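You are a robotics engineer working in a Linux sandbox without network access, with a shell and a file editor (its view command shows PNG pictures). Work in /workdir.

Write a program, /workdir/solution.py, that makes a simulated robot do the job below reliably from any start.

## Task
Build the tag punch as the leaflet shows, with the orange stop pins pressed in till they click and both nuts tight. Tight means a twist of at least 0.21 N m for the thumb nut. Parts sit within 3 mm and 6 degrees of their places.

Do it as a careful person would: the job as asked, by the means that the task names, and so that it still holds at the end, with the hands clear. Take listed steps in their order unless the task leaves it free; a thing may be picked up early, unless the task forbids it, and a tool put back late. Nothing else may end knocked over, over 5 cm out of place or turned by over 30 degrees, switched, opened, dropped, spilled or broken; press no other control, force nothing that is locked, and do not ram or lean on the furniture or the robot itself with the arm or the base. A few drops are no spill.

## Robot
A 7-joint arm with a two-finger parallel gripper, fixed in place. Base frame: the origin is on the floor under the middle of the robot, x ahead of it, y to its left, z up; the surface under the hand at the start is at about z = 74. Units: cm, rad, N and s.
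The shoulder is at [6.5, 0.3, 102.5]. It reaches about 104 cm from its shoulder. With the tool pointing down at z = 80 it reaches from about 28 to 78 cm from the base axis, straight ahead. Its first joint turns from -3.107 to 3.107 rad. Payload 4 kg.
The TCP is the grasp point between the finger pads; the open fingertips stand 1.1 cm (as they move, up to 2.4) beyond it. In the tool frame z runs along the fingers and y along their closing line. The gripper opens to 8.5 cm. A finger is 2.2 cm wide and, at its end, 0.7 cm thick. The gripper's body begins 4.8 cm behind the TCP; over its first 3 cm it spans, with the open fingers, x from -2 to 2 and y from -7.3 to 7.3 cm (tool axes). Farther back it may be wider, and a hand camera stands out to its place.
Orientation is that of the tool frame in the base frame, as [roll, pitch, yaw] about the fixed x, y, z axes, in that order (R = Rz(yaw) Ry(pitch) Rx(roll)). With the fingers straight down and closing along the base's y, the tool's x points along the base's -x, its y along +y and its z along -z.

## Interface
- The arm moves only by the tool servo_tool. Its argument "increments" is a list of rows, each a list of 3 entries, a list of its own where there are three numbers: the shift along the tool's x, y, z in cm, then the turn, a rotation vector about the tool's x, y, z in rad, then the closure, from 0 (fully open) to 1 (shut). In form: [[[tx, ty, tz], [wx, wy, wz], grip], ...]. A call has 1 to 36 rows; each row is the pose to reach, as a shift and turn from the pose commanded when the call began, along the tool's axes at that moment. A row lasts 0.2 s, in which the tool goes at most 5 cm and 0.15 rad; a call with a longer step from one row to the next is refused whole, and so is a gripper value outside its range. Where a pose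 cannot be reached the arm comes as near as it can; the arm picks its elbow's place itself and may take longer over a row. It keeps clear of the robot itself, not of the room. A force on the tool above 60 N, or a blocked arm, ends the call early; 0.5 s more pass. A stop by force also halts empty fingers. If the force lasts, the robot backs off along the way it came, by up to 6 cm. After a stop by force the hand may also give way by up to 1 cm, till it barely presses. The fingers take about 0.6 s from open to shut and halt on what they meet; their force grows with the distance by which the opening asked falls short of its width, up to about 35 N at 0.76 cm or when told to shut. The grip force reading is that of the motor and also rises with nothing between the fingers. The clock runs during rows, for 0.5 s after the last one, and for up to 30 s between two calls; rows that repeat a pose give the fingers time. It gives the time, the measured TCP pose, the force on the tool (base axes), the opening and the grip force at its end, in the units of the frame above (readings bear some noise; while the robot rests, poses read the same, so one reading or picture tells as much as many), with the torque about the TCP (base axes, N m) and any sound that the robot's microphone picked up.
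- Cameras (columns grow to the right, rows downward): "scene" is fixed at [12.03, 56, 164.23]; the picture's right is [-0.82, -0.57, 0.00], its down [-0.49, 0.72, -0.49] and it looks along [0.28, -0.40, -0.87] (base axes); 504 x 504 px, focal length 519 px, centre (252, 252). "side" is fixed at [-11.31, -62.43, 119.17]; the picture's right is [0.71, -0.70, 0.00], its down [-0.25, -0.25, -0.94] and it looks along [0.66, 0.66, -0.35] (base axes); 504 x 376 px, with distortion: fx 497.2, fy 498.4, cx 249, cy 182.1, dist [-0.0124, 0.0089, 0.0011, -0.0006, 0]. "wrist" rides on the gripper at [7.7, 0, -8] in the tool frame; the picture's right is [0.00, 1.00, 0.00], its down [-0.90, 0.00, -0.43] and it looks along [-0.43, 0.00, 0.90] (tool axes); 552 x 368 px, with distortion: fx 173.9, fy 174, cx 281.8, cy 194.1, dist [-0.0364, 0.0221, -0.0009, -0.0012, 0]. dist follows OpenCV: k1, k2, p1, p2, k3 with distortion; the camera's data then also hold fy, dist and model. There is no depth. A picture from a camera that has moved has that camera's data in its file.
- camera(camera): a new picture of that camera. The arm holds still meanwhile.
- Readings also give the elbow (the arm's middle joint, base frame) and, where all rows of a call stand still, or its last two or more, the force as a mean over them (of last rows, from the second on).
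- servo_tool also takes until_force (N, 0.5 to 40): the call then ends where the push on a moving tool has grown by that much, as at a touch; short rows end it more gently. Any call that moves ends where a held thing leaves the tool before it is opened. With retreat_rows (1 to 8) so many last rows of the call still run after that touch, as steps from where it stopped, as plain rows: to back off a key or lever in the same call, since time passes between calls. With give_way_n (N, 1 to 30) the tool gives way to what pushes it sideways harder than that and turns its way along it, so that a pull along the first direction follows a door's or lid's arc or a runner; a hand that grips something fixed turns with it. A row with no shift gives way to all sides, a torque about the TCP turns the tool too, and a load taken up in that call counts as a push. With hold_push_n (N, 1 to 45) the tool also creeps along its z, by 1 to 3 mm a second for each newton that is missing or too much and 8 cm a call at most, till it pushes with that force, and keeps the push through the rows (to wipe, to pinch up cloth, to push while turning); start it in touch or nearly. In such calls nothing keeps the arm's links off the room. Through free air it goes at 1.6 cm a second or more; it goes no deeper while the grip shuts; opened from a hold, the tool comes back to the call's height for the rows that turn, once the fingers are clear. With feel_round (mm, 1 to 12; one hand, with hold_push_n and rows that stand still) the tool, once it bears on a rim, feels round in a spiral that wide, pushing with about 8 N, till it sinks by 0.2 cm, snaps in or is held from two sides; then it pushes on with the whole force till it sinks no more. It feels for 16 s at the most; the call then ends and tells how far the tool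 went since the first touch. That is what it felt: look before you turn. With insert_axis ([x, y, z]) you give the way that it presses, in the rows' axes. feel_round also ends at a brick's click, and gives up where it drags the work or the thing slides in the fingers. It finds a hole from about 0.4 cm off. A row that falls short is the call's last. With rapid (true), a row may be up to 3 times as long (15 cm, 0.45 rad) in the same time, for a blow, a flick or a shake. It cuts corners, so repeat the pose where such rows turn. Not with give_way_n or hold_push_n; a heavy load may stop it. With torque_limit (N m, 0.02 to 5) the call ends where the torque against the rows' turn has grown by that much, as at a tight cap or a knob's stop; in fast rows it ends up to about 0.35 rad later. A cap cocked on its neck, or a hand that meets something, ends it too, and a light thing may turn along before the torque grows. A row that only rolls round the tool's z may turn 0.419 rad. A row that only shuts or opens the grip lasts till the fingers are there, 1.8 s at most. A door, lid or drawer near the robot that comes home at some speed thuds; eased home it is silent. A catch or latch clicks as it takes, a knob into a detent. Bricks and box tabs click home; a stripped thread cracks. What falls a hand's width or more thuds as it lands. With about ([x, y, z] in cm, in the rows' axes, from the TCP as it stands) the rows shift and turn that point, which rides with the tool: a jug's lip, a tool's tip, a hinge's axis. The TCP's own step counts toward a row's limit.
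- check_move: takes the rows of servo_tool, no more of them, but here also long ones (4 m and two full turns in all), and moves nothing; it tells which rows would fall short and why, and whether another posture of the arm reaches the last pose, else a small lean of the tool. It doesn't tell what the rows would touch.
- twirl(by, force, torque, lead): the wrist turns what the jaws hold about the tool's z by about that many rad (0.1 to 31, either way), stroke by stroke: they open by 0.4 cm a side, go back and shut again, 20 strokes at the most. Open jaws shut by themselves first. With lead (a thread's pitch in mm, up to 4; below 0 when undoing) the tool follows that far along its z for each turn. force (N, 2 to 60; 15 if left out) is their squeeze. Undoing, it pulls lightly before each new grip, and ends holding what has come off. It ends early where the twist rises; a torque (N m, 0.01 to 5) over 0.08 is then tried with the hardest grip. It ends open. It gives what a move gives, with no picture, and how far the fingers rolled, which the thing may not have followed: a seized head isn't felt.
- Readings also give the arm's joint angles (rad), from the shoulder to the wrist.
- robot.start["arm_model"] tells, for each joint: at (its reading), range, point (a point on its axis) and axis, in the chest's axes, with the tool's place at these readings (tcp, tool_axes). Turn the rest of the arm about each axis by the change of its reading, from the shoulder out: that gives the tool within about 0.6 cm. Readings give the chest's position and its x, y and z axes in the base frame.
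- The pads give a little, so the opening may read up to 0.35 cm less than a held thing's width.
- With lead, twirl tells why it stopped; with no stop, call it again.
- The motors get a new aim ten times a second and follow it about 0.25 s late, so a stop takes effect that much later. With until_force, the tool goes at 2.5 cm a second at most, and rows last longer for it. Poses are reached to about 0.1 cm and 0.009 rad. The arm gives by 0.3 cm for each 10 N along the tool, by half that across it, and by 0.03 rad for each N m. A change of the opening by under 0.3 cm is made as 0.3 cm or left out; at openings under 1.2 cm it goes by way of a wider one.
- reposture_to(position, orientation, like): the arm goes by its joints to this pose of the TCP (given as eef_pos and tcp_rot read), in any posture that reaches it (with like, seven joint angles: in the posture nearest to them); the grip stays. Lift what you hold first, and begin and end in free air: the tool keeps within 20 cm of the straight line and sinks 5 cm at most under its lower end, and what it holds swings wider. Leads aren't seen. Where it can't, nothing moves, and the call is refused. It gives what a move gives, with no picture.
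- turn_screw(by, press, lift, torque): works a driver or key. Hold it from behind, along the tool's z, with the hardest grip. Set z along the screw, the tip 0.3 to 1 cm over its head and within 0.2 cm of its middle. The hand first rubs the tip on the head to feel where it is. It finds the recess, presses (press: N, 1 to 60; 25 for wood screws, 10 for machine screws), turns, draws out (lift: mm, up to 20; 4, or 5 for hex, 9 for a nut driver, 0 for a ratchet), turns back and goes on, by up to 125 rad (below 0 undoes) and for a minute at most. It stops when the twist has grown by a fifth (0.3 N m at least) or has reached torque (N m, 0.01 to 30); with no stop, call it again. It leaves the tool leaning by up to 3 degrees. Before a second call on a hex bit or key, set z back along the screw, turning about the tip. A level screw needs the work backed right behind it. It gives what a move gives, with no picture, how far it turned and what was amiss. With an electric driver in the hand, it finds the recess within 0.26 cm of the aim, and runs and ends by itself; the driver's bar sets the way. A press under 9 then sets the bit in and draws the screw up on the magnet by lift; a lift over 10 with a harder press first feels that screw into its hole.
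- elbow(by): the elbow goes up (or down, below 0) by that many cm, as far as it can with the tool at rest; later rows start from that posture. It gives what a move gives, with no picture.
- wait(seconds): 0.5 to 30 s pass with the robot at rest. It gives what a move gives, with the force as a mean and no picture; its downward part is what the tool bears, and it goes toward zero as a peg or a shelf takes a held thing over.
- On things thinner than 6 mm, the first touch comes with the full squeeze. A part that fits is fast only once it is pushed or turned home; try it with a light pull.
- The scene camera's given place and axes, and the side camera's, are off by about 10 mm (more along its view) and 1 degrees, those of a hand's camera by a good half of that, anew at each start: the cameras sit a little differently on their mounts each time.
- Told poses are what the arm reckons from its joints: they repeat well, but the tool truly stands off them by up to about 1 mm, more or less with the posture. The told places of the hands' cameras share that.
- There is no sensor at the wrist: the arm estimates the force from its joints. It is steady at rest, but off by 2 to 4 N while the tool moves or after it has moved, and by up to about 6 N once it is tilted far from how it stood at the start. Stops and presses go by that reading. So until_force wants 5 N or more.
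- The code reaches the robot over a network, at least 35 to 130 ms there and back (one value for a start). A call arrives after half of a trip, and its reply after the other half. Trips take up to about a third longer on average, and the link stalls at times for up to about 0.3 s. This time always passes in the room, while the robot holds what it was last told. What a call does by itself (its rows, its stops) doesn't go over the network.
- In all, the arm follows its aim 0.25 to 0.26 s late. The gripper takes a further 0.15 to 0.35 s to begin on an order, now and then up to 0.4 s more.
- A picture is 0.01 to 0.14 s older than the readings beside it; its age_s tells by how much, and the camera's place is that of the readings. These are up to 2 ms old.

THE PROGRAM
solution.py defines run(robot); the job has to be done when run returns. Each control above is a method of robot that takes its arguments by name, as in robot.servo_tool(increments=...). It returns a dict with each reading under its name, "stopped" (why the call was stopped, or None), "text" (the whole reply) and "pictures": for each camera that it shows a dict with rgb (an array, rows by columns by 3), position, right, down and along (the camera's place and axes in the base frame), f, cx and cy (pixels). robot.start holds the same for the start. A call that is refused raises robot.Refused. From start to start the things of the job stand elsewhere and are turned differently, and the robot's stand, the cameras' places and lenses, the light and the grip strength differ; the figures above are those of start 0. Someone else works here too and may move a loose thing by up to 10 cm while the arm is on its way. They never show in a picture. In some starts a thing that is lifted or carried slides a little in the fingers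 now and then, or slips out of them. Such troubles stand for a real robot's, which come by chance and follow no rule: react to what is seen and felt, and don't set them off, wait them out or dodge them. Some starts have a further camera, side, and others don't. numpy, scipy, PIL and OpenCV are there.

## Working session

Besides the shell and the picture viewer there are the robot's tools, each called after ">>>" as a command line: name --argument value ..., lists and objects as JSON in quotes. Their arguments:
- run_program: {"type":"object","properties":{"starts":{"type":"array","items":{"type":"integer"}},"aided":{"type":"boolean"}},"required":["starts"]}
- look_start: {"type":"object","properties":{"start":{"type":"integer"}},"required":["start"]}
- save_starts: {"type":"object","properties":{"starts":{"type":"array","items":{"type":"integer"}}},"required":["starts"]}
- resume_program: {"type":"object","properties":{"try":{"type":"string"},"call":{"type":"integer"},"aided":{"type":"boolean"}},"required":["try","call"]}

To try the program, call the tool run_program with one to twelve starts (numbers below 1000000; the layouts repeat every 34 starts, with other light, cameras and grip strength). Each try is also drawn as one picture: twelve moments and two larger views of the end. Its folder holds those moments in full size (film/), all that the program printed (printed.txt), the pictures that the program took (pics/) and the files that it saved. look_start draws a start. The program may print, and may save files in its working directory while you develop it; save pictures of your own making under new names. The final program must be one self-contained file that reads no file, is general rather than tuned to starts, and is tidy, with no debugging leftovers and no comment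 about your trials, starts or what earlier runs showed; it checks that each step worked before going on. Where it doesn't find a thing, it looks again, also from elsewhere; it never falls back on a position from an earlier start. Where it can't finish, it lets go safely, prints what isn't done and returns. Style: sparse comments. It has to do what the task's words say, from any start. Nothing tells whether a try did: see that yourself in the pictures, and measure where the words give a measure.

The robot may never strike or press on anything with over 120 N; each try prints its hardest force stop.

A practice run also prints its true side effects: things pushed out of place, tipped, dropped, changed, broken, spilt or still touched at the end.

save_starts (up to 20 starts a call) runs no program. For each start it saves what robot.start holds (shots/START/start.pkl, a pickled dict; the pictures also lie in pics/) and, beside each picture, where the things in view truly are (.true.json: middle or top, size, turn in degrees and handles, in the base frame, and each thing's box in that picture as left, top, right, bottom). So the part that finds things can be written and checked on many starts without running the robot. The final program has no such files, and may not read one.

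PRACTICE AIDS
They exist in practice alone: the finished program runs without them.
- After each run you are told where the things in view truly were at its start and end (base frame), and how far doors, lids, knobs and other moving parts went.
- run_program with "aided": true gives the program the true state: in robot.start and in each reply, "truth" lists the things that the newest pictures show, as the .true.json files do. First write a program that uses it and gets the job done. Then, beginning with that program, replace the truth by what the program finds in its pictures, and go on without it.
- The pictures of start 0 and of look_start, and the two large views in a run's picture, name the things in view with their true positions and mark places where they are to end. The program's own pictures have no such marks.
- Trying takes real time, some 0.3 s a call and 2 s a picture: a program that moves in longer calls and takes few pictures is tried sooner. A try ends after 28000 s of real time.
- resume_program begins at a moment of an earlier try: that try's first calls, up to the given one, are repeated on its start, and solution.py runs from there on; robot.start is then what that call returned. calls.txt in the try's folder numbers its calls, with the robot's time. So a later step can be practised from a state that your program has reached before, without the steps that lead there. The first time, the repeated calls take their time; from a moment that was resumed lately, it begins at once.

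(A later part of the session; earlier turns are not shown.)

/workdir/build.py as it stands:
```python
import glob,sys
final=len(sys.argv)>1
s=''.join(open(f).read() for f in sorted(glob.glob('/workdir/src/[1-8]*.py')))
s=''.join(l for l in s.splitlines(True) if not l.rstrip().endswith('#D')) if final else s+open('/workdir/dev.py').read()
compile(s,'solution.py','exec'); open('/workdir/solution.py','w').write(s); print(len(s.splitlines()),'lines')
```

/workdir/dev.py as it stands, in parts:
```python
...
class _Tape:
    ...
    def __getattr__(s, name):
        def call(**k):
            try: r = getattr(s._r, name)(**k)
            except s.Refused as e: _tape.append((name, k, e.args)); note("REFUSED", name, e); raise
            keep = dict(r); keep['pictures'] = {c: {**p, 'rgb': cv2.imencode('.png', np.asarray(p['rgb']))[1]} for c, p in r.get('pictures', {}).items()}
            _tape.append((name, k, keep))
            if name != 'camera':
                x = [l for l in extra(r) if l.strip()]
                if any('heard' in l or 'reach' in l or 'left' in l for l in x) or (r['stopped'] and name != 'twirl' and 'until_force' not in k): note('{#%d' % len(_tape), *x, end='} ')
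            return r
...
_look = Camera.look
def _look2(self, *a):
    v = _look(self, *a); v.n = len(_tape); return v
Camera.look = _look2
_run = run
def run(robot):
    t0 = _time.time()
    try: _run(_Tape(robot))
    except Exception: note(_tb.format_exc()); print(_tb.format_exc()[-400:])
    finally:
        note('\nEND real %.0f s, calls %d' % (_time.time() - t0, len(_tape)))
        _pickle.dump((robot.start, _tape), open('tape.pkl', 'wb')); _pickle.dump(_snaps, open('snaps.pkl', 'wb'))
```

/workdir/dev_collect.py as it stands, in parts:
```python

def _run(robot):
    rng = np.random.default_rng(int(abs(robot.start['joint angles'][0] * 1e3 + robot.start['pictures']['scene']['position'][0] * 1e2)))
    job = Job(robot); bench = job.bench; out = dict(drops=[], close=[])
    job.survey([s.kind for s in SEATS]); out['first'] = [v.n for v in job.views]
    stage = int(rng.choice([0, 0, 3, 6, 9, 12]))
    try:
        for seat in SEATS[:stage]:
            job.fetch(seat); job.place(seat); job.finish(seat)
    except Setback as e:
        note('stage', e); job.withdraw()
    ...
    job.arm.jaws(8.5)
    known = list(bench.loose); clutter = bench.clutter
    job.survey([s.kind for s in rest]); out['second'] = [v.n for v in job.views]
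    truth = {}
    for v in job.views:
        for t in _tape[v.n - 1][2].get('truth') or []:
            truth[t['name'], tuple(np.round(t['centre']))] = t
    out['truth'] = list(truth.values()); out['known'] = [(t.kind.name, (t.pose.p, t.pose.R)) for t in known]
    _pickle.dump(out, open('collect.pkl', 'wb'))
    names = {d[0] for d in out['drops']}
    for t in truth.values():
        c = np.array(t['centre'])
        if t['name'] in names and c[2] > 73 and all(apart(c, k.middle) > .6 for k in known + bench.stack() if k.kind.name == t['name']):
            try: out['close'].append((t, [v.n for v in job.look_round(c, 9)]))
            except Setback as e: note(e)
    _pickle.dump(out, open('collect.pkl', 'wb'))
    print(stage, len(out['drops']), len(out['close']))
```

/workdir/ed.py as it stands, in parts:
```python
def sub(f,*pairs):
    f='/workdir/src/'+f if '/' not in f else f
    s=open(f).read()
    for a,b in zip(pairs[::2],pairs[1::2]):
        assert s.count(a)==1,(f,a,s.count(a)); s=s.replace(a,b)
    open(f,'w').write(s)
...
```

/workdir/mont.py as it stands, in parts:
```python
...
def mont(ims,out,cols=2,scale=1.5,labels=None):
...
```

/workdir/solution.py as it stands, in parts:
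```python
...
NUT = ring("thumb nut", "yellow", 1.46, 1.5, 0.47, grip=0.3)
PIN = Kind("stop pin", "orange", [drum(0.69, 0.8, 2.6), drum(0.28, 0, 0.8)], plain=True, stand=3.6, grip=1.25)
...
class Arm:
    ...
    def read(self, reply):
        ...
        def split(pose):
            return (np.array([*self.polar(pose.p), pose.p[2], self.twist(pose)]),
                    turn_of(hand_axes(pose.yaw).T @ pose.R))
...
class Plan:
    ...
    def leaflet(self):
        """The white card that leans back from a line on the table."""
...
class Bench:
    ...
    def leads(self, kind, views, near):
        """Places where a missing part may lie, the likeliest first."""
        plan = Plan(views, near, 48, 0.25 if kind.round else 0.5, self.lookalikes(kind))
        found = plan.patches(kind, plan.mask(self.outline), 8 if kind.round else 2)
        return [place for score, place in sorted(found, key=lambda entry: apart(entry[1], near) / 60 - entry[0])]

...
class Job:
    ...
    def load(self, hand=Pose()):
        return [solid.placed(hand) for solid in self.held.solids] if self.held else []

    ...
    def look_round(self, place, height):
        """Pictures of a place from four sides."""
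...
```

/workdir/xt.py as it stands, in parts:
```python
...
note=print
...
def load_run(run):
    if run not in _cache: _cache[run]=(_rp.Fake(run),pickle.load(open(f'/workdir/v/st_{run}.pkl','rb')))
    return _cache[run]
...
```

>>> run_program --starts '[0,2,4,6,21,22,23,24,25,26]' --aided true

```text
start 0: the program ran to its end; ended at 1271 s after 607 calls; force stops 0; side effects: none; picture: runs/023_start0/film.png
truly, at the start (base frame, cm): punch base middle [47.1, 12.1, 80.1], turned -106.0 degrees; die plate middle [39.1, 40.4, 75.6], turned 3.0 degrees; stripper plate middle [39.2, -19.3, 75.6], turned 15.0 degrees; punch plate middle [38.7, 48.2, 75.6], turned 3.0 degrees; head plate middle [49.6, -29.8, 75.6], turned -31.0 degrees; die button middle [43.4, 25.9, 74.9], turned -74.0 degrees; hole punch middle [29.9, -1.4, 76.4], turned -9.0 degrees; die button middle [36.8, 5.5, 74.9], turned -19.0 degrees; hole punch middle [36.9, -8.1, 76.4], turned -45.0 degrees; die button middle [35.8, 11.7, 74.9], turned 170.0 degrees; hole punch middle [52.7, -1.5, 76.4], turned 91.0 degrees; spacer collar middle [42.3, 30.1, 74.4], turned -177.0 degrees; rubber spring middle [58.5, 5.4, 75.2], turned -40.0 degrees; washer middle [57.6, 40.2, 75.3], turned -91.0 degrees; spacer collar middle [50.4, 31.3, 74.4], turned 1.0 degrees; rubber spring middle [58.5, 12.4, 75.2], turned -116.0 degrees
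truly, at the end (base frame, cm): punch base middle [47.1, 12.1, 80.1], turned -106.0 degrees; die plate middle [46.5, 12.3, 76.6], turned 74.0 degrees; stripper plate middle [46.5, 12.2, 78.2], turned 74.0 degrees; punch plate middle [46.5, 12.3, 81.4], turned 74.0 degrees; head plate middle [46.5, 12.3, 83.3], turned 74.0 degrees; die button middle [45.3, 8.3, 76.1], turned -30.0 degrees; hole punch middle [46.5, 12.3, 80.3], turned -26.0 degrees; die button middle [46.5, 12.3, 76.1], turned -39.0 degrees; hole punch middle [45.3, 8.3, 80.3], turned -3.0 degrees; die button middle [47.7, 16.3, 76.1], turned 61.0 degrees; hole punch middle [47.6, 16.4, 80.3], turned 135.0 degrees; spacer collar middle [48.7, 19.7, 77.4], turned 116.0 degrees; rubber spring middle [44.3, 4.8, 79.8], turned -57.0 degrees; washer middle [44.3, 4.8, 84.1], turned -154.0 degrees; spacer collar middle [44.3, 4.8, 77.4], turned -45.0 degrees; rubber spring middle [48.7, 19.8, 79.8], turned -149.0 degrees
The tag punch is built.

start 2: the program ran to its end; ended at 1475 s after 717 calls; force stops 0; side effects: none; picture: runs/023_start2/film.png
truly, at the start (base frame, cm): punch base middle [26.0, 36.5, 80.1], turned -44.0 degrees; die plate middle [17.4, 50.6, 75.6], turned 47.0 degrees; stripper plate middle [54.1, 15.2, 75.6], turned 45.0 degrees; punch plate middle [11.7, 56.0, 75.6], turned 47.0 degrees; head plate middle [51.6, 4.7, 75.5], turned -133.0 degrees; die button middle [50.5, 34.6, 74.9], turned 153.0 degrees; hole punch middle [64.5, 23.5, 76.4], turned 173.0 degrees; die button middle [23.6, 26.2, 74.9], turned -140.0 degrees; hole punch middle [33.9, 13.5, 76.4], turned -86.0 degrees; die button middle [41.6, 5.1, 74.9], turned -92.0 degrees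; hole punch middle [36.3, 47.9, 76.4], turned 123.0 degrees; spacer collar middle [27.7, 72.4, 74.4], turned -170.0 degrees; rubber spring middle [12.5, 36.6, 75.2], turned 125.0 degrees; washer middle [28.7, 58.2, 75.3], turned -46.0 degrees; spacer collar middle [39.0, 21.5, 74.4], turned -129.0 degrees; rubber spring middle [17.5, 30.7, 75.2], turned 159.0 degrees
truly, at the end (base frame, cm): punch base middle [26.0, 36.5, 80.1], turned -44.0 degrees; die plate middle [25.6, 36.2, 76.6], turned 136.0 degrees; stripper plate middle [25.6, 36.1, 78.2], turned 136.0 degrees; punch plate middle [25.6, 36.1, 81.4], turned 136.0 degrees; head plate middle [25.6, 36.1, 83.3], turned -44.0 degrees; die button middle [25.6, 36.2, 76.1], turned -143.0 degrees; hole punch middle [25.6, 36.2, 80.4], turned -156.0 degrees; die button middle [22.6, 39.0, 76.1], turned 139.0 degrees; hole punch middle [28.6, 33.3, 80.4], turned -28.0 degrees; die button middle [19.1, 31.8, 74.9], turned 88.0 degrees; hole punch middle [22.7, 39.1, 80.4], turned 152.0 degrees; spacer collar middle [31.2, 30.7, 77.4], turned 123.0 degrees; rubber spring middle [31.2, 30.7, 79.8], turned 93.0 degrees; washer middle [31.2, 30.6, 84.1], turned -76.0 degrees; spacer collar middle [20.1, 41.6, 77.4], turned -63.0 degrees; rubber spring middle [20.0, 41.6, 79.8], turned 118.0 degrees
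Setback: the die button slipped out of the fingers.
Setback: the spacer collar slipped out of the fingers.
Setback: no hole punch lies where the fingers can take it.
The tag punch is built.

start 4: the program ran to its end; ended at 1261 s after 600 calls; force stops 0; side effects: none; picture: runs/023_start4/film.png
truly, at the start (base frame, cm): punch base middle [42.4, 43.0, 80.1], turned 76.0 degrees; die plate middle [18.6, 57.1, 75.6], turned 50.0 degrees; stripper plate middle [60.1, 11.9, 75.6], turned 51.0 degrees; punch plate middle [12.6, 62.1, 75.6], turned 50.0 degrees; head plate middle [66.9, 0.1, 75.2], turned 74.0 degrees; die button middle [25.8, 39.7, 74.9], turned 134.0 degrees; hole punch middle [80.7, 25.4, 76.4], turned 77.0 degrees; die button middle [46.9, 26.4, 74.9], turned -43.0 degrees; hole punch middle [27.5, 33.8, 76.4], turned 124.0 degrees; die button middle [31.0, 30.5, 74.9], turned 36.0 degrees; hole punch middle [63.7, 28.7, 76.4], turned 149.0 degrees; spacer collar middle [28.1, 25.5, 74.4], turned 159.0 degrees; rubber spring middle [37.2, 73.5, 75.2], turned -75.0 degrees; washer middle [35.1, 63.9, 75.3], turned -68.0 degrees; spacer collar middle [21.6, 34.4, 74.4], turned 83.0 degrees; rubber spring middle [27.8, 67.7, 75.2], turned 34.0 degrees
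truly, at the end (base frame, cm): punch base middle [42.4, 43.0, 80.1], turned 76.0 degrees; die plate middle [43.0, 42.9, 76.6], turned 75.0 degrees; stripper plate middle [43.0, 42.9, 78.2], turned 76.0 degrees; punch plate middle [43.0, 42.9, 81.4], turned 75.0 degrees; head plate middle [43.0, 42.9, 83.3], turned 75.0 degrees; die button middle [41.9, 38.8, 76.1], turned 139.0 degrees; hole punch middle [44.0, 47.0, 80.4], turned 91.0 degrees; die button middle [44.0, 46.9, 76.1], turned -161.0 degrees; hole punch middle [41.9, 38.9, 80.3], turned 92.0 degrees; die button middle [42.9, 42.9, 76.1], turned -41.0 degrees; hole punch middle [43.0, 42.9, 80.3], turned 106.0 degrees; spacer collar middle [44.9, 50.5, 77.4], turned 95.0 degrees; rubber spring middle [44.8, 50.4, 79.8], turned -164.0 degrees; washer middle [44.9, 50.4, 84.1], turned -144.0 degrees; spacer collar middle [41.0, 35.4, 77.4], turned 30.0 degrees; rubber spring middle [41.0, 35.3, 79.8], turned -58.0 degrees
The tag punch is built.

start 6: the program ran to its end; ended at 1155 s after 593 calls; force stops 0; side effects: none; picture: runs/023_start6/film.png
truly, at the start (base frame, cm): punch base middle [38.9, 42.5, 80.1], turned -45.0 degrees; die plate middle [20.5, 66.3, 75.6], turned 44.0 degrees; stripper plate middle [56.2, 19.5, 75.6], turned 43.0 degrees; punch plate middle [15.1, 71.9, 75.6], turned 44.0 degrees; head plate middle [65.0, 6.9, 75.2], turned -94.0 degrees; die button middle [27.0, 28.1, 74.9], turned -174.0 degrees; hole punch middle [34.7, 35.8, 76.4], turned -50.0 degrees; die button middle [40.7, 55.8, 74.9], turned 35.0 degrees; hole punch middle [48.7, 50.2, 76.4], turned 66.0 degrees; die button middle [9.2, 58.6, 74.9], turned 104.0 degrees;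 hole punch middle [53.0, 44.5, 76.4], turned -38.0 degrees; spacer collar middle [32.5, 57.5, 74.4], turned -31.0 degrees; rubber spring middle [33.3, 29.5, 75.2], turned 144.0 degrees; washer middle [33.8, 64.7, 75.3], turned -43.0 degrees; spacer collar middle [54.4, 40.0, 74.4], turned -32.0 degrees; rubber spring middle [18.6, 44.2, 75.2], turned 45.0 degrees
truly, at the end (base frame, cm): punch base middle [38.9, 42.5, 80.1], turned -45.0 degrees; die plate middle [38.5, 42.1, 76.6], turned 135.0 degrees; stripper plate middle [38.5, 42.1, 78.2], turned 135.0 degrees; punch plate middle [38.5, 42.1, 81.4], turned 135.0 degrees; head plate middle [38.5, 42.1, 83.3], turned -45.0 degrees; die button middle [38.5, 42.1, 76.1], turned -161.0 degrees; hole punch middle [35.5, 45.1, 80.4], turned -7.0 degrees; die button middle [35.6, 45.0, 76.1], turned -58.0 degrees; hole punch middle [38.5, 42.1, 80.4], turned 65.0 degrees; die button middle [41.5, 39.1, 76.1], turned 132.0 degrees; hole punch middle [41.4, 39.2, 80.4], turned 7.0 degrees; spacer collar middle [44.1, 36.6, 77.4], turned -47.0 degrees; rubber spring middle [33.0, 47.6, 79.8], turned 145.0 degrees; washer middle [44.0, 36.5, 84.1], turned -61.0 degrees; spacer collar middle [33.0, 47.6, 77.4], turned -48.0 degrees; rubber spring middle [44.0, 36.6, 79.8], turned 15.0 degrees
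The tag punch is built.

start 21: the program ran to its end; ended at 1332 s after 808 calls; force stops 0; side effects: none; picture: runs/023_start21/film.png
truly, at the start (base frame, cm): punch base middle [47.7, 51.6, 80.1], turned -39.0 degrees; die plate middle [18.6, 62.6, 75.6], turned 20.0 degrees; stripper plate middle [64.6, 22.5, 75.6], turned 50.0 degrees; punch plate middle [15.9, 69.9, 75.6], turned 20.0 degrees; head plate middle [76.7, 17.4, 74.9], turned -172.0 degrees; die button middle [55.4, 38.4, 74.9], turned -180.0 degrees; hole punch middle [75.7, 37.4, 76.4], turned -128.0 degrees; die button middle [50.7, 36.8, 74.9], turned 167.0 degrees; hole punch middle [42.9, 36.6, 76.4], turned -129.0 degrees; die button middle [23.4, 41.5, 74.9], turned -143.0 degrees; hole punch middle [48.4, 63.3, 76.4], turned 144.0 degrees; spacer collar middle [43.7, 68.8, 74.4], turned 166.0 degrees; rubber spring middle [27.2, 48.2, 75.2], turned 139.0 degrees; washer middle [34.6, 68.9, 75.3], turned -50.0 degrees; spacer collar middle [32.1, 54.8, 74.4], turned 149.0 degrees; rubber spring middle [35.5, 35.8, 75.2], turned 145.0 degrees
truly, at the end (base frame, cm): punch base middle [47.7, 51.6, 80.1], turned -39.0 degrees; die plate middle [47.3, 51.2, 76.6], turned -39.0 degrees; stripper plate middle [47.3, 51.2, 78.2], turned -39.0 degrees; punch plate middle [47.3, 51.2, 81.4], turned -39.0 degrees; head plate middle [76.7, 17.4, 74.9], turned -172.0 degrees; die button middle [47.3, 51.2, 76.1], turned -147.0 degrees; hole punch middle [50.6, 48.5, 80.4], turned -151.0 degrees; die button middle [44.0, 53.7, 76.1], turned 100.0 degrees; hole punch middle [47.3, 51.2, 80.4], turned -121.0 degrees; die button middle [50.5, 48.6, 76.1], turned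 -77.0 degrees; hole punch middle [44.0, 53.8, 80.4], turned 163.0 degrees; spacer collar middle [53.4, 46.3, 77.4], turned 142.0 degrees; rubber spring middle [53.4, 46.3, 79.8], turned 129.0 degrees; washer middle [34.6, 68.9, 75.3], turned -50.0 degrees; spacer collar middle [41.2, 56.0, 77.4], turned 139.0 degrees; rubber spring middle [41.2, 56.0, 79.8], turned 152.0 degrees
Setback: no hole punch lies where the fingers can take it.
Setback: the fingers met something on the way to the head plate.
Setback: the fingers met something on the way to the head plate.
Setback: the fingers met something on the way to the head plate.
Setback: the fingers met something on the way to the head plate.
Setback: the fingers met something on the way to the head plate.
Setback: the fingers met something on the way to the head plate.
Setback: the fingers met something on the way to the head plate.
Setback: the fingers met something on the way to the head plate.
Not done: head plate, washer, washer, thumb nut, thumb nut, tightening the nuts

start 22: the program ran to its end; ended at 877 s after 484 calls; force stops 0; side effects: none; picture: runs/023_start22/film.png
truly, at the start (base frame, cm): punch base middle [35.0, 44.2, 80.1], turned 35.0 degrees; die plate middle [22.6, 63.8, 75.6], turned 38.0 degrees; stripper plate middle [67.0, 21.0, 75.6], turned 47.0 degrees; punch plate middle [17.8, 69.9, 75.6], turned 38.0 degrees; head plate middle [69.3, 3.2, 74.6], turned -150.0 degrees; die button middle [30.8, 60.6, 74.9], turned 158.0 degrees; hole punch middle [49.6, 21.4, 76.4], turned -91.0 degrees; die button middle [45.8, 41.0, 74.9], turned -66.0 degrees; hole punch middle [48.0, 35.4, 76.4], turned 52.0 degrees; die button middle [63.0, 36.4, 74.9], turned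 48.0 degrees; hole punch middle [53.1, 32.1, 76.4], turned -86.0 degrees; spacer collar middle [18.1, 43.9, 74.4], turned -135.0 degrees; rubber spring middle [29.5, 53.3, 75.2], turned -8.0 degrees; washer middle [39.4, 63.0, 75.3], turned -45.0 degrees; spacer collar middle [55.0, 36.8, 74.4], turned 37.0 degrees; rubber spring middle [52.3, 52.3, 75.2], turned -22.0 degrees
truly, at the end (base frame, cm): punch base middle [35.0, 44.2, 80.1], turned 35.0 degrees; die plate middle [22.6, 63.8, 75.6], turned 38.0 degrees; stripper plate middle [67.0, 21.0, 75.6], turned 47.0 degrees; punch plate middle [17.8, 69.9, 75.6], turned 38.0 degrees; head plate middle [69.3, 3.2, 74.6], turned -150.0 degrees; die button middle [35.4, 43.7, 76.1], turned 174.0 degrees; hole punch middle [49.6, 21.4, 76.4], turned -91.0 degrees; die button middle [32.0, 41.4, 76.1], turned -75.0 degrees; hole punch middle [48.0, 35.4, 76.4], turned 52.0 degrees; die button middle [63.0, 36.4, 74.9], turned 48.0 degrees; hole punch middle [53.1, 32.1, 76.4], turned -86.0 degrees; spacer collar middle [18.1, 43.9, 74.4], turned -135.0 degrees; rubber spring middle [29.5, 53.3, 75.2], turned -8.0 degrees; washer middle [39.4, 63.0, 75.3], turned -45.0 degrees; spacer collar middle [55.0, 36.8, 74.4], turned 37.0 degrees; rubber spring middle [52.3, 52.3, 75.2], turned -22.0 degrees
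Setback: the base is not to be seen.
Setback: the die button is not where it was seen.
Setback: a die button is nowhere to be seen.
Setback: a die button is nowhere to be seen.
Setback: the die button is not where it was seen.
Setback: a die button is nowhere to be seen.
Setback: a die button is nowhere to be seen.
Setback: the die button is not where it was seen.
Setback: a die button is nowhere to be seen.
Not done: die button, stop pin, stop pin, die plate, spacer collar, spacer collar, stripper plate, rubber spring, rubber spring, punch plate, hole punch, hole punch, hole punch, head plate, washer, washer, thumb nut, thumb nut, tightening the nuts

start 23: the program ran to its end; ended at 1199 s after 630 calls; force stops 0; side effects: none; picture: runs/023_start23/film.png
truly, at the start (base frame, cm): punch base middle [35.4, 39.0, 80.1], turned -45.0 degrees; die plate middle [11.6, 58.8, 75.6], turned 59.0 degrees; stripper plate middle [53.4, 14.7, 75.6], turned 47.0 degrees; punch plate middle [4.9, 62.7, 75.6], turned 59.0 degrees; head plate middle [68.1, 11.6, 75.6], turned -9.0 degrees; die button middle [21.3, 23.5, 74.9], turned 58.0 degrees; hole punch middle [26.7, 29.9, 76.4], turned 82.0 degrees; die button middle [44.9, 45.7, 74.9], turned 102.0 degrees; hole punch middle [61.3, 25.5, 76.4], turned -115.0 degrees; die button middle [28.5, 22.4, 74.9], turned -83.0 degrees; hole punch middle [31.9, 19.7, 76.4], turned 61.0 degrees; spacer collar middle [23.1, 34.5, 74.4], turned 46.0 degrees; rubber spring middle [18.3, 32.6, 75.2], turned -47.0 degrees; washer middle [28.1, 60.1, 75.3], turned -28.0 degrees; spacer collar middle [33.3, 71.4, 74.4], turned -157.0 degrees; rubber spring middle [-2.1, 50.2, 75.2], turned -80.0 degrees
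truly, at the end (base frame, cm): punch base middle [35.4, 39.0, 80.1], turned -45.0 degrees; die plate middle [35.0, 38.6, 76.6], turned 135.0 degrees; stripper plate middle [35.0, 38.6, 78.2], turned 135.0 degrees; punch plate middle [35.0, 38.6, 81.4], turned 135.0 degrees; head plate middle [35.0, 38.5, 83.3], turned 135.0 degrees; die button middle [38.0, 35.6, 76.1], turned 119.0 degrees; hole punch middle [32.1, 41.5, 80.4], turned 138.0 degrees; die button middle [32.0, 41.5, 76.1], turned 26.0 degrees; hole punch middle [37.9, 35.7, 80.4], turned -55.0 degrees; die button middle [35.0, 38.6, 76.1], turned -23.0 degrees; hole punch middle [35.0, 38.6, 80.4], turned 60.0 degrees; spacer collar middle [29.5, 44.1, 77.4], turned 16.0 degrees; rubber spring middle [29.5, 44.1, 79.8], turned -78.0 degrees; washer middle [40.5, 33.0, 84.1], turned -60.0 degrees; spacer collar middle [40.5, 33.0, 77.4], turned -179.0 degrees; rubber spring middle [40.5, 33.1, 79.8], turned -140.0 degrees
The tag punch is built.

start 24: the program ran to its end; ended at 1264 s after 843 calls; force stops 0; side effects: none; picture: runs/023_start24/film.png
truly, at the start (base frame, cm): punch base middle [34.4, 47.7, 80.1], turned -38.0 degrees; die plate middle [12.9, 63.1, 75.6], turned 41.0 degrees; stripper plate middle [52.4, 20.1, 75.6], turned 61.0 degrees; punch plate middle [7.9, 69.0, 75.6], turned 41.0 degrees; head plate middle [61.7, 12.1, 75.6], turned 78.0 degrees; die button middle [24.0, 60.0, 74.9], turned 3.0 degrees; hole punch middle [35.6, 57.9, 76.4], turned -121.0 degrees; die button middle [35.9, 32.2, 74.9], turned 36.0 degrees; hole punch middle [47.0, 52.0, 76.4], turned -110.0 degrees; die button middle [20.0, 55.0, 74.9], turned 26.0 degrees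; hole punch middle [68.1, 29.9, 76.4], turned 99.0 degrees; spacer collar middle [3.5, 54.2, 74.4], turned -106.0 degrees; rubber spring middle [16.6, 40.2, 75.2], turned 62.0 degrees; washer middle [28.1, 72.0, 75.3], turned -56.0 degrees; spacer collar middle [29.9, 38.1, 74.4], turned -167.0 degrees; rubber spring middle [25.0, 42.4, 75.2], turned -118.0 degrees
truly, at the end (base frame, cm): punch base middle [34.5, 47.7, 80.1], turned -38.0 degrees; die plate middle [34.1, 47.3, 76.6], turned 142.0 degrees; stripper plate middle [34.1, 47.3, 78.2], turned 142.0 degrees; punch plate middle [34.1, 47.3, 81.4], turned 142.0 degrees; head plate middle [34.1, 47.2, 83.4], turned 142.0 degrees; die button middle [34.1, 47.2, 76.1], turned 6.0 degrees; hole punch middle [30.8, 49.9, 80.4], turned -95.0 degrees; die button middle [30.8, 49.8, 76.1], turned -29.0 degrees; hole punch middle [34.0, 47.3, 80.4], turned -102.0 degrees; die button middle [37.4, 44.7, 76.1], turned 48.0 degrees; hole punch middle [37.3, 44.7, 80.4], turned 166.0 degrees; spacer collar middle [40.3, 42.4, 77.4], turned -142.0 degrees; rubber spring middle [40.2, 42.5, 79.8], turned 38.0 degrees; washer middle [26.7, 73.0, 75.3], turned -57.0 degrees; spacer collar middle [27.9, 52.1, 77.4], turned -170.0 degrees; rubber spring middle [27.9, 52.0, 79.8], turned -112.0 degrees
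Setback: the fingers did not get the washer.
Setback: the fingers did not get the washer.
Setback: the fingers did not get the washer.
Setback: the fingers did not get the washer.
Setback: the fingers met something on the way to the washer.
Setback: the fingers did not get the washer.
Setback: the fingers did not get the washer.
Setback: the washer slipped out of the fingers.
Not done: washer, washer, thumb nut, thumb nut, tightening the nuts

start 25: the program ran to its end; ended at 1198 s after 620 calls; force stops 0; side effects: none; picture: runs/023_start25/film.png
truly, at the start (base frame, cm): punch base middle [38.2, 39.8, 80.1], turned -42.0 degrees; die plate middle [18.0, 58.3, 75.6], turned 48.0 degrees; stripper plate middle [59.6, 16.7, 75.6], turned 42.0 degrees; punch plate middle [12.1, 63.5, 75.6], turned 48.0 degrees; head plate middle [62.4, 1.7, 74.6], turned 31.0 degrees; die button middle [48.8, 47.1, 74.9], turned 40.0 degrees; hole punch middle [42.5, 12.7, 76.4], turned -95.0 degrees; die button middle [51.1, 30.1, 74.9], turned 155.0 degrees; hole punch middle [32.8, 34.4, 76.4], turned -25.0 degrees; die button middle [37.0, 29.4, 74.9], turned -156.0 degrees; hole punch middle [75.8, 21.6, 76.4], turned -127.0 degrees; spacer collar middle [24.8, 28.2, 74.4], turned 146.0 degrees; rubber spring middle [31.8, 55.7, 75.2], turned -9.0 degrees; washer middle [34.0, 64.9, 75.3], turned -40.0 degrees; spacer collar middle [21.0, 38.9, 74.4], turned -108.0 degrees; rubber spring middle [55.2, 39.7, 75.2], turned -143.0 degrees
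truly, at the end (base frame, cm): punch base middle [38.2, 39.9, 80.1], turned -42.0 degrees; die plate middle [37.8, 39.4, 76.6], turned 138.0 degrees; stripper plate middle [37.8, 39.4, 78.2], turned 138.0 degrees; punch plate middle [37.8, 39.4, 81.4], turned 138.0 degrees; head plate middle [37.8, 39.4, 83.3], turned 138.0 degrees; die button middle [37.8, 39.4, 76.1], turned 67.0 degrees; hole punch middle [37.8, 39.4, 80.3], turned -62.0 degrees; die button middle [40.9, 36.6, 76.1], turned -114.0 degrees; hole punch middle [34.6, 42.2, 80.3], turned 23.0 degrees; die button middle [34.7, 42.2, 76.1], turned 119.0 degrees; hole punch middle [40.9, 36.6, 80.3], turned -140.0 degrees; spacer collar middle [43.6, 34.2, 77.4], turned 130.0 degrees; rubber spring middle [43.6, 34.2, 79.8], turned -22.0 degrees; washer middle [43.6, 34.2, 84.1], turned -57.0 degrees; spacer collar middle [32.0, 44.6, 77.4], turned -139.0 degrees; rubber spring middle [32.0, 44.6, 79.8], turned -141.0 degrees
The tag punch is built.

start 26: the program ran to its end; ended at 963 s after 487 calls; force stops 0; side effects: none; picture: runs/023_start26/film.png
truly, at the start (base frame, cm): punch base middle [32.0, 51.4, 80.1], turned 39.0 degrees; die plate middle [13.4, 65.4, 75.6], turned 52.0 degrees; stripper plate middle [55.1, 24.0, 75.6], turned 46.0 degrees; punch plate middle [7.2, 70.1, 75.6], turned 52.0 degrees; head plate middle [64.4, 7.6, 74.6], turned -138.0 degrees; die button middle [6.0, 49.9, 74.9], turned 4.0 degrees; hole punch middle [44.0, 50.9, 76.4], turned -117.0 degrees; die button middle [35.1, 31.6, 74.9], turned 131.0 degrees; hole punch middle [35.8, 20.9, 76.4], turned -144.0 degrees; die button middle [22.4, 30.3, 74.9], turned 78.0 degrees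; hole punch middle [67.5, 26.5, 76.4], turned -26.0 degrees; spacer collar middle [38.4, 41.4, 74.4], turned -167.0 degrees; rubber spring middle [33.5, 76.7, 75.2], turned 141.0 degrees; washer middle [25.7, 66.7, 75.3], turned -39.0 degrees; spacer collar middle [24.2, 55.8, 74.4], turned -42.0 degrees; rubber spring middle [15.1, 44.0, 75.2], turned -147.0 degrees
truly, at the end (base frame, cm): punch base middle [32.0, 51.4, 80.1], turned 39.0 degrees; die plate middle [13.4, 65.4, 75.6], turned 52.0 degrees; stripper plate middle [55.1, 24.0, 75.6], turned 46.0 degrees; punch plate middle [7.2, 70.1, 75.6], turned 52.0 degrees; head plate middle [64.4, 7.6, 74.6], turned -138.0 degrees; die button middle [6.0, 49.9, 74.9], turned 4.0 degrees; hole punch middle [44.0, 50.9, 76.4], turned -117.0 degrees; die button middle [35.1, 31.6, 74.9], turned 131.0 degrees; hole punch middle [35.8, 20.9, 76.4], turned -144.0 degrees; die button middle [22.4, 30.3, 74.9], turned 78.0 degrees; hole punch middle [67.5, 26.5, 76.4], turned -26.0 degrees; spacer collar middle [38.4, 41.4, 74.4], turned -167.0 degrees; rubber spring middle [33.5, 76.7, 75.2], turned 141.0 degrees; washer middle [25.7, 66.7, 75.3], turned -39.0 degrees; spacer collar middle [24.2, 55.8, 74.4], turned -42.0 degrees; rubber spring middle [15.1, 44.0, 75.2], turned -147.0 degrees
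Setback: the die button is not where it was seen.
Setback: the die button is not where it was seen.
Setback: the die button is not where it was seen.
Setback: the die button is not where it was seen.
Setback: the die button is not where it was seen.
Setback: the die button is not where it was seen.
Setback: the die button is not where it was seen.
Setback: the die button is not where it was seen.
Not done: die button, die button, die button, stop pin, stop pin, die plate, spacer collar, spacer collar, stripper plate, rubber spring, rubber spring, punch plate, hole punch, hole punch, hole punch, head plate, washer, washer, thumb nut, thumb nut, tightening the nuts
```

```bash
cd /workdir; cat ed.py; cat v/rp.txt; ls runs/023_start26 | head; ls runs/023_start26/pics | head -5; ls runs/023_start26/pics | wc -l; sed -n 1,6p runs/023_start26/calls.txt | cut -c1-250; cat runs/023_start26/pics/$(ls runs/023_start26/pics | grep json | sed -n 8p) | cut -c1-900
```

```text
def sub(f,*pairs):
    f='/workdir/src/'+f if '/' not in f else f
    s=open(f).read()
    for a,b in zip(pairs[::2],pairs[1::2]):
        assert s.count(a)==1,(f,a,s.count(a)); s=s.replace(a,b)
    open(f,'w').write(s)
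def cut(f,a,b,new):
    f='/workdir/src/'+f
    s=open(f).read(); i=s.index(a); j=s.index(b,i) if b else len(s)
    open(f,'w').write(s[:i]+new+s[j:])
Setback: the fingers did not get the hole punch.
Setback: no hole punch lies where the fingers can take it.
Setback: no hole punch lies where the fingers can take it.
Setback: the hole punch is not where it was seen.
Setback: a hole punch is nowhere to be seen.
The tag punch is built.
Setback: the hole punch is not where it was seen.
Setback: no hole punch lies where the fingers can take it.
Setback: a hole punch is nowhere to be seen.
Setback: the fingers did not get the hole punch.
Setback: no hole punch lies where the fingers can take it.
Setback: no hole punch lies where the fingers can take it.
Setback: no hole punch lies where the fingers can take it.
Setback: the hole punch is not where it was seen.
Setback: no hole punch lies where the fingers can take it.
Not done: hole punch, head plate, washer, washer, thumb nut, thumb nut, tightening the nuts
Setback: the spacer collar is not in its seat.
Setback: a spacer collar is nowhere to be seen.
Setback: a spacer collar is nowhere to be seen.
Setback: a spacer collar is nowhere to be seen.
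Setback: a spacer collar is nowhere to be seen.
Setback: a spacer collar is nowhere to be seen.
Setback: a spacer collar is nowhere to be seen.
Setback: a spacer collar is nowhere to be seen.
Not done: spacer collar, stripper plate, rubber spring, rubber spring, punch plate, hole punch, hole punch, hole punch, head plate, washer, washer, thumb nut, thumb nut, tightening the nuts
calls.txt
film
film.png
pics
printed.txt
solution.py
000_scene.json
000_scene.png
000_side.json
000_side.png
000_wrist.json
446
1 0.9 s servo_tool
2 1.9 s servo_tool
3 2.8 s servo_tool
4 10.6 s reposture_to
5 14.0 s servo_tool
6 14.1 s camera
{"position": [8.68, 49.58, 115.85], "right": [0.9986, -0.0539, 0.001], "down": [-0.0489, -0.899, 0.4352], "along": [-0.0226, -0.4346, -0.9003], "f": 173.9, "cx": 281.8, "cy": 194.1, "fy": 174.0, "dist": [-0.0364, 0.0221, -0.0009, -0.0012, 0], "model": "radial", "age_s": 0.035}
```

```bash
cd /workdir && python3 - <<'E'
from ed import sub
D='/workdir/dev.py'
sub(D,'''            try: r = getattr(s._r, name)(**k)
''','''            inj = False
            if name == 'servo_tool' and _drop[0] is not None and len(k['increments']) > 1:
                rows = k['increments']
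                if _drop[0] < len(rows):
                    n = _drop[0]; g = max(0, 1 - (_J[0].arm.opening + 1.6) / 8.5)
                    k = dict(increments=rows[:n] + [[a, b, g] for a, b, _ in (rows + rows[-1:] * 2)[n:n + 3]]); _drop[0] = None; inj = True
                else: _drop[0] -= len(rows)
            try: r = getattr(s._r, name)(**k)
''')
sub(D,'''            keep = dict(r);''','''            if inj: r = dict(r); r['stopped'] = 'injected drop'; r['text'] += '\\nleft: injected'; _J[0].arm.closure = g
            keep = dict(r);''')
sub(D,'''    v = _look(self, *a); v.n = len(_tape); return v
''','''    v = _look(self, *a); v.n = len(_tape); j = _J[0]; b = j.bench; P = lambda p: (p.p.copy(), p.R.copy())
    _states[v.n] = dict(mount=P(j.camera.mount), to_hand=P(j.camera.to_hand), base=b.base and P(b.base.pose), leaflet=b.leaflet and P(b.leaflet.pose), outline=b.outline, clutter=b.clutter, held=j.held and (j.held.kind.name, P(j.held.pose)), opening=j.arm.opening, fitted=[(t.kind.name, P(t.pose)) for t in b.fitted], loose=[(t.kind.name, P(t.pose)) for t in b.loose])
    return v
_states = {}; _J = [None]; _drop = [None]; _init = Job.__init__
def _init2(s, r): _J[0] = s; _init(s, r)
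Job.__init__ = _init2
''')
sub(D,"_pickle.dump(_snaps, open('snaps.pkl', 'wb'))","_pickle.dump(_snaps, open('snaps.pkl', 'wb')); _pickle.dump(_states, open('states.pkl', 'wb'))")
sub('/workdir/xt.py',"pickle.load(open(f'/workdir/v/st_{run}.pkl','rb'))","pickle.load(open((glob.glob(f'/workdir/runs/{run}/states.pkl')+[f'/workdir/v/st_{run}.pkl'])[0],'rb'))")
open('build.py','w').write('''import glob,sys
mode=sys.argv[1] if len(sys.argv)>1 else ''
s=''.join(open(f).read() for f in sorted(glob.glob('/workdir/src/[1-8]*.py')))
if mode=='final': s=''.join(l for l in s.splitlines(True) if not l.rstrip().endswith('#D'))
else: s+=open('/workdir/dev.py').read()+(open(f'/workdir/dev_{mode}.py').read() if mode else '')
compile(s,'solution.py','exec'); open('/workdir/solution.py','w').write(s); print(mode or 'dev',len(s.splitlines()),'lines')
''')
sub('/workdir/dev_collect.py','''    _pickle.dump(out, open('collect.pkl', 'wb'))
    print(''','''    for kind in (PIN, NUT):
        count = sum(d[0] == kind.name for d in out['drops'])
        if count:
            bench.loose = [t for t in bench.loose if t.kind is not kind] + [t for t in known if t.kind is kind]
            for c in bench.leads(kind, job.views, bench.base.middle)[:count]:
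                try: out['close'].append((dict(name=kind.name, centre=list(c), tilt=-1), [v.n for v in job.look_round(c, 9)]))
                except Setback as e: note(e)
    _pickle.dump(out, open('collect.pkl', 'wb'))
    print(''')
E
python3 build.py collect
cat > pp.py <<'E'
import sys,glob,cv2,mont
# pp.py cols scale RUN:n[@x,y,w] ... from pics/ folder (nearest picture number at or after n)
cols,sc=int(sys.argv[1]),float(sys.argv[2]); ims=[]
for a in sys.argv[3:]:
    run,a=a.split(':'); crop=None
    if '@' in a: a,c=a.split('@'); crop=[int(x) for x in c.split(',')]
    f=next(f for f in sorted(glob.glob(f'runs/{run}/pics/*wrist.png')) if int(f.split('/')[-1][:3])>=int(a))
    im=cv2.imread(f)
    if crop: x,y,w=crop; im=cv2.resize(im[max(y-w//3,0):y+w//3,max(x-w//2,0):x+w//2],(552,368),interpolation=cv2.INTER_CUBIC)
    cv2.putText(im,run[4:]+' '+f.split('/')[-1][:3],(4,18),0,.6,(0,255,255),2); ims.append(im)
mont.mont(ims,'v/o.png',cols,sc)
E
ls runs/023_start26/pics | grep png | sed -n 3,26p | tr '\n' ' '; sed -n 30,48p runs/023_start26/calls.txt | tr '\n' ';'
```

```text
collect 1752 lines
000_wrist.png 007_wrist.png 010_wrist.png 012_wrist.png 014_wrist.png 017_wrist.png 019_wrist.png 021_wrist.png 024_wrist.png 026_wrist.png 029_wrist.png 033_wrist.png 036_wrist.png 038_wrist.png 041_wrist.png 046_wrist.png 048_wrist.png 052_wrist.png 057_wrist.png 059_wrist.png 061_wrist.png 064_wrist.png 066_wrist.png 068_wrist.png 30 75.5 s servo_tool;31 75.6 s camera;32 78.4 s servo_tool;33 78.5 s camera;34 80.9 s servo_tool;35 86.1 s servo_tool;36 87.8 s servo_tool;37 87.9 s camera;38 89.7 s servo_tool;39 89.8 s camera;40 90.6 s servo_tool;41 92.6 s servo_tool;42 92.7 s camera;43 94.8 s servo_tool;44 97.2 s servo_tool;45 100.8 s servo_tool;46 100.8 s camera;47 102.8 s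 servo_tool;48 102.9 s camera;
```

```bash
cd /workdir && for s in 21 22 24; do echo == $s; ls runs/023_start$s/pics | grep wrist.png | cut -c1-3 | tr '\n' ' ' | tail -c 260; echo; done; python3 pp.py 3 0.8 023_start26:38 023_start26:41 023_start26:46 023_start22:1 023_start22:10 023_start22:24
```

```text
== 21
705 707 709 712 714 721 723 725 727 729 731 733 735 738 740 743 745 747 749 752 754 756 758 762 764 771 773 775 777 779 781 783 785 787 789 792 794 796 799 802 804 806 808 811 813 820 822 824 826 828 830 832 834 837 839 842 844 846 848 851 853 855 857 860 862 
== 22
386 388 390 392 395 397 399 401 404 406 408 410 412 414 416 418 421 423 425 427 429 431 433 435 437 439 441 443 448 450 452 454 456 458 460 462 464 466 470 472 474 476 480 482 485 489 491 493 495 498 500 502 504 506 508 510 512 514 516 520 522 524 526 528 530 
== 24
735 737 744 746 748 750 752 754 756 758 760 762 764 766 768 771 774 776 778 780 783 785 790 796 798 800 802 804 806 808 811 813 815 817 819 821 823 826 828 830 832 838 840 843 849 851 853 855 857 859 861 863 865 867 870 872 874 876 880 882 884 886 889 891 894 
```

View /workdir/v/o.png

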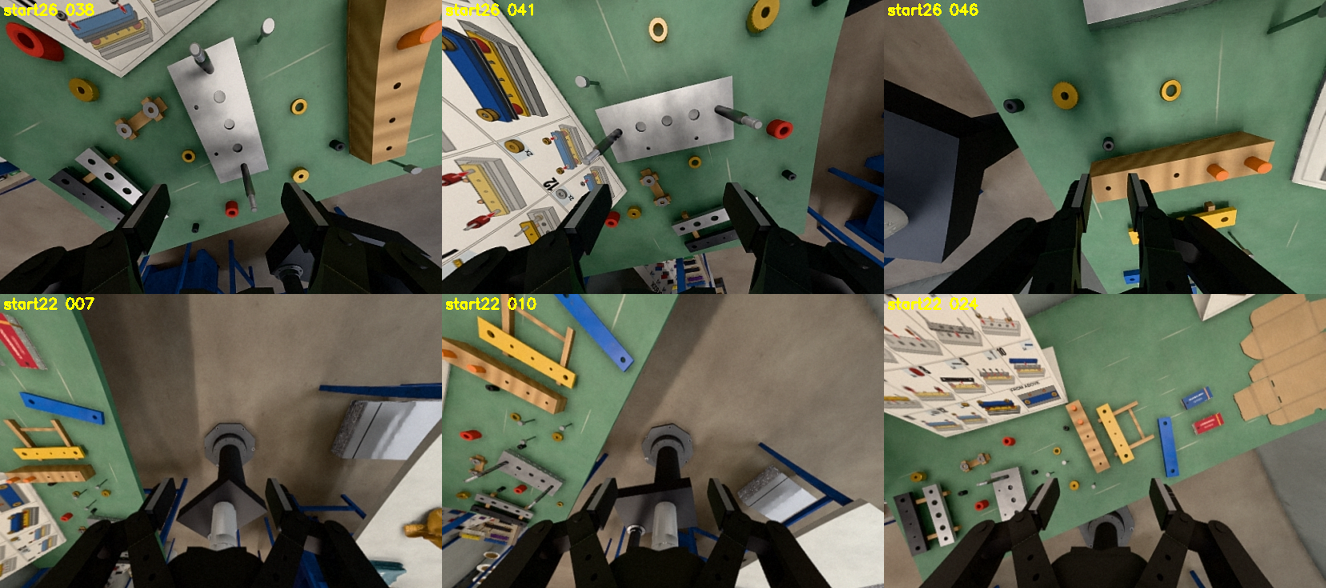

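```bash
cd /workdir && for s in 22 24 21; do echo == $s; awk '{print $1":"$2":"substr($4,1,3)}' runs/023_start$s/calls.txt | grep -v cam | wc -l; done; ls runs/023_start22/pics | grep wrist.png | cut -c1-3 | tr '\n' ' ' | cut -c1-330; python3 pp.py 3 0.8 023_start26:48@276,200,240 023_start26:52@276,200,240 023_start21:758 023_start21:762 023_start24:838 023_start24:843@276,200,240
```

```text
== 22
273
== 24
594
== 21
554
000 007 010 012 014 017 019 021 024 027 029 034 036 039 041 043 046 048 051 053 056 060 063 065 068 072 074 077 082 085 093 097 099 102 107 110 121 125 127 131 135 138 140 142 144 146 149 151 153 155 158 160 162 164 168 170 172 174 176 178 181 183 185 187 192 194 196 199 201 203 205 207 209 212 216 218 220 222 225 228 230 232 23
```

View /workdir/v/o.png

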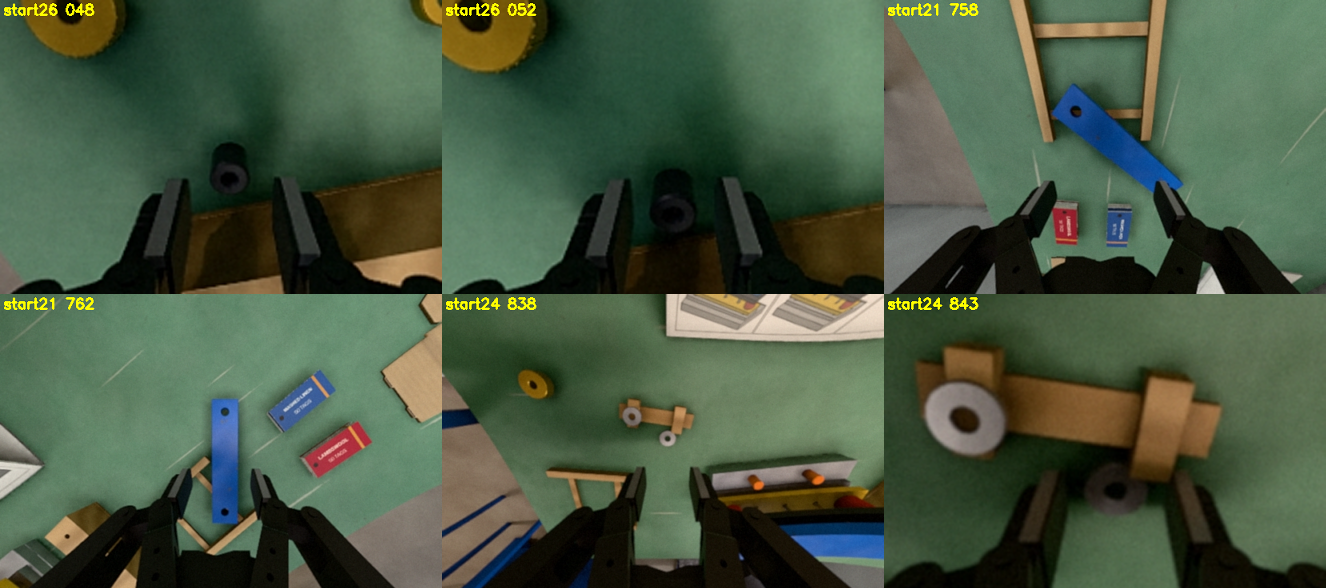

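```bash
cd /workdir && python3 - <<'E'
import pickle
sig={s:tuple(pickle.load(open(f'shots/{s}/start.pkl','rb'))['pictures']['scene']['position']) for s in range(34)}
print(len(set(sig.values())))
open('dev.py','a').write('_SIG = %r\ndef start_of(robot): return min(_SIG, key=lambda s: np.abs(np.array(_SIG[s]) - robot.start["pictures"]["scene"]["position"]).sum())\n' % {s:[round(float(x),2) for x in v] for s,v in sig.items()})
from ed import sub
sub('/workdir/dev_collect.py','''def _run(robot):
''','''_normal = _run
def _run(robot):
    if start_of(robot) in (21, 22, 24):
        n = [0]; rec = Job.recover
        def recover(s, seats):
            n[0] += 1
            if n[0] > 4: raise KeyError('enough')
            rec(s, seats)
        Job.recover = recover; Job.tighten = lambda s: None
        return _normal(robot)
''')
sub('/workdir/dev_collect.py',"int(abs(robot.start['joint angles'][0] * 1e3 + robot.start['pictures']['scene']['position'][0] * 1e2))","start_of(robot)")
E
python3 build.py collect && tail -5 solution.py | cut -c1-150
```

```text
34
collect 1763 lines
            for c in bench.leads(kind, job.views, bench.base.middle)[:count]:
                try: out['close'].append((dict(name=kind.name, centre=list(c), tilt=-1), [v.n for v in job.look_round(c, 9)]))
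                except Setback as e: note(e)
    _pickle.dump(out, open('collect.pkl', 'wb'))
    print(stage, len(out['drops']), len(out['close']))
```

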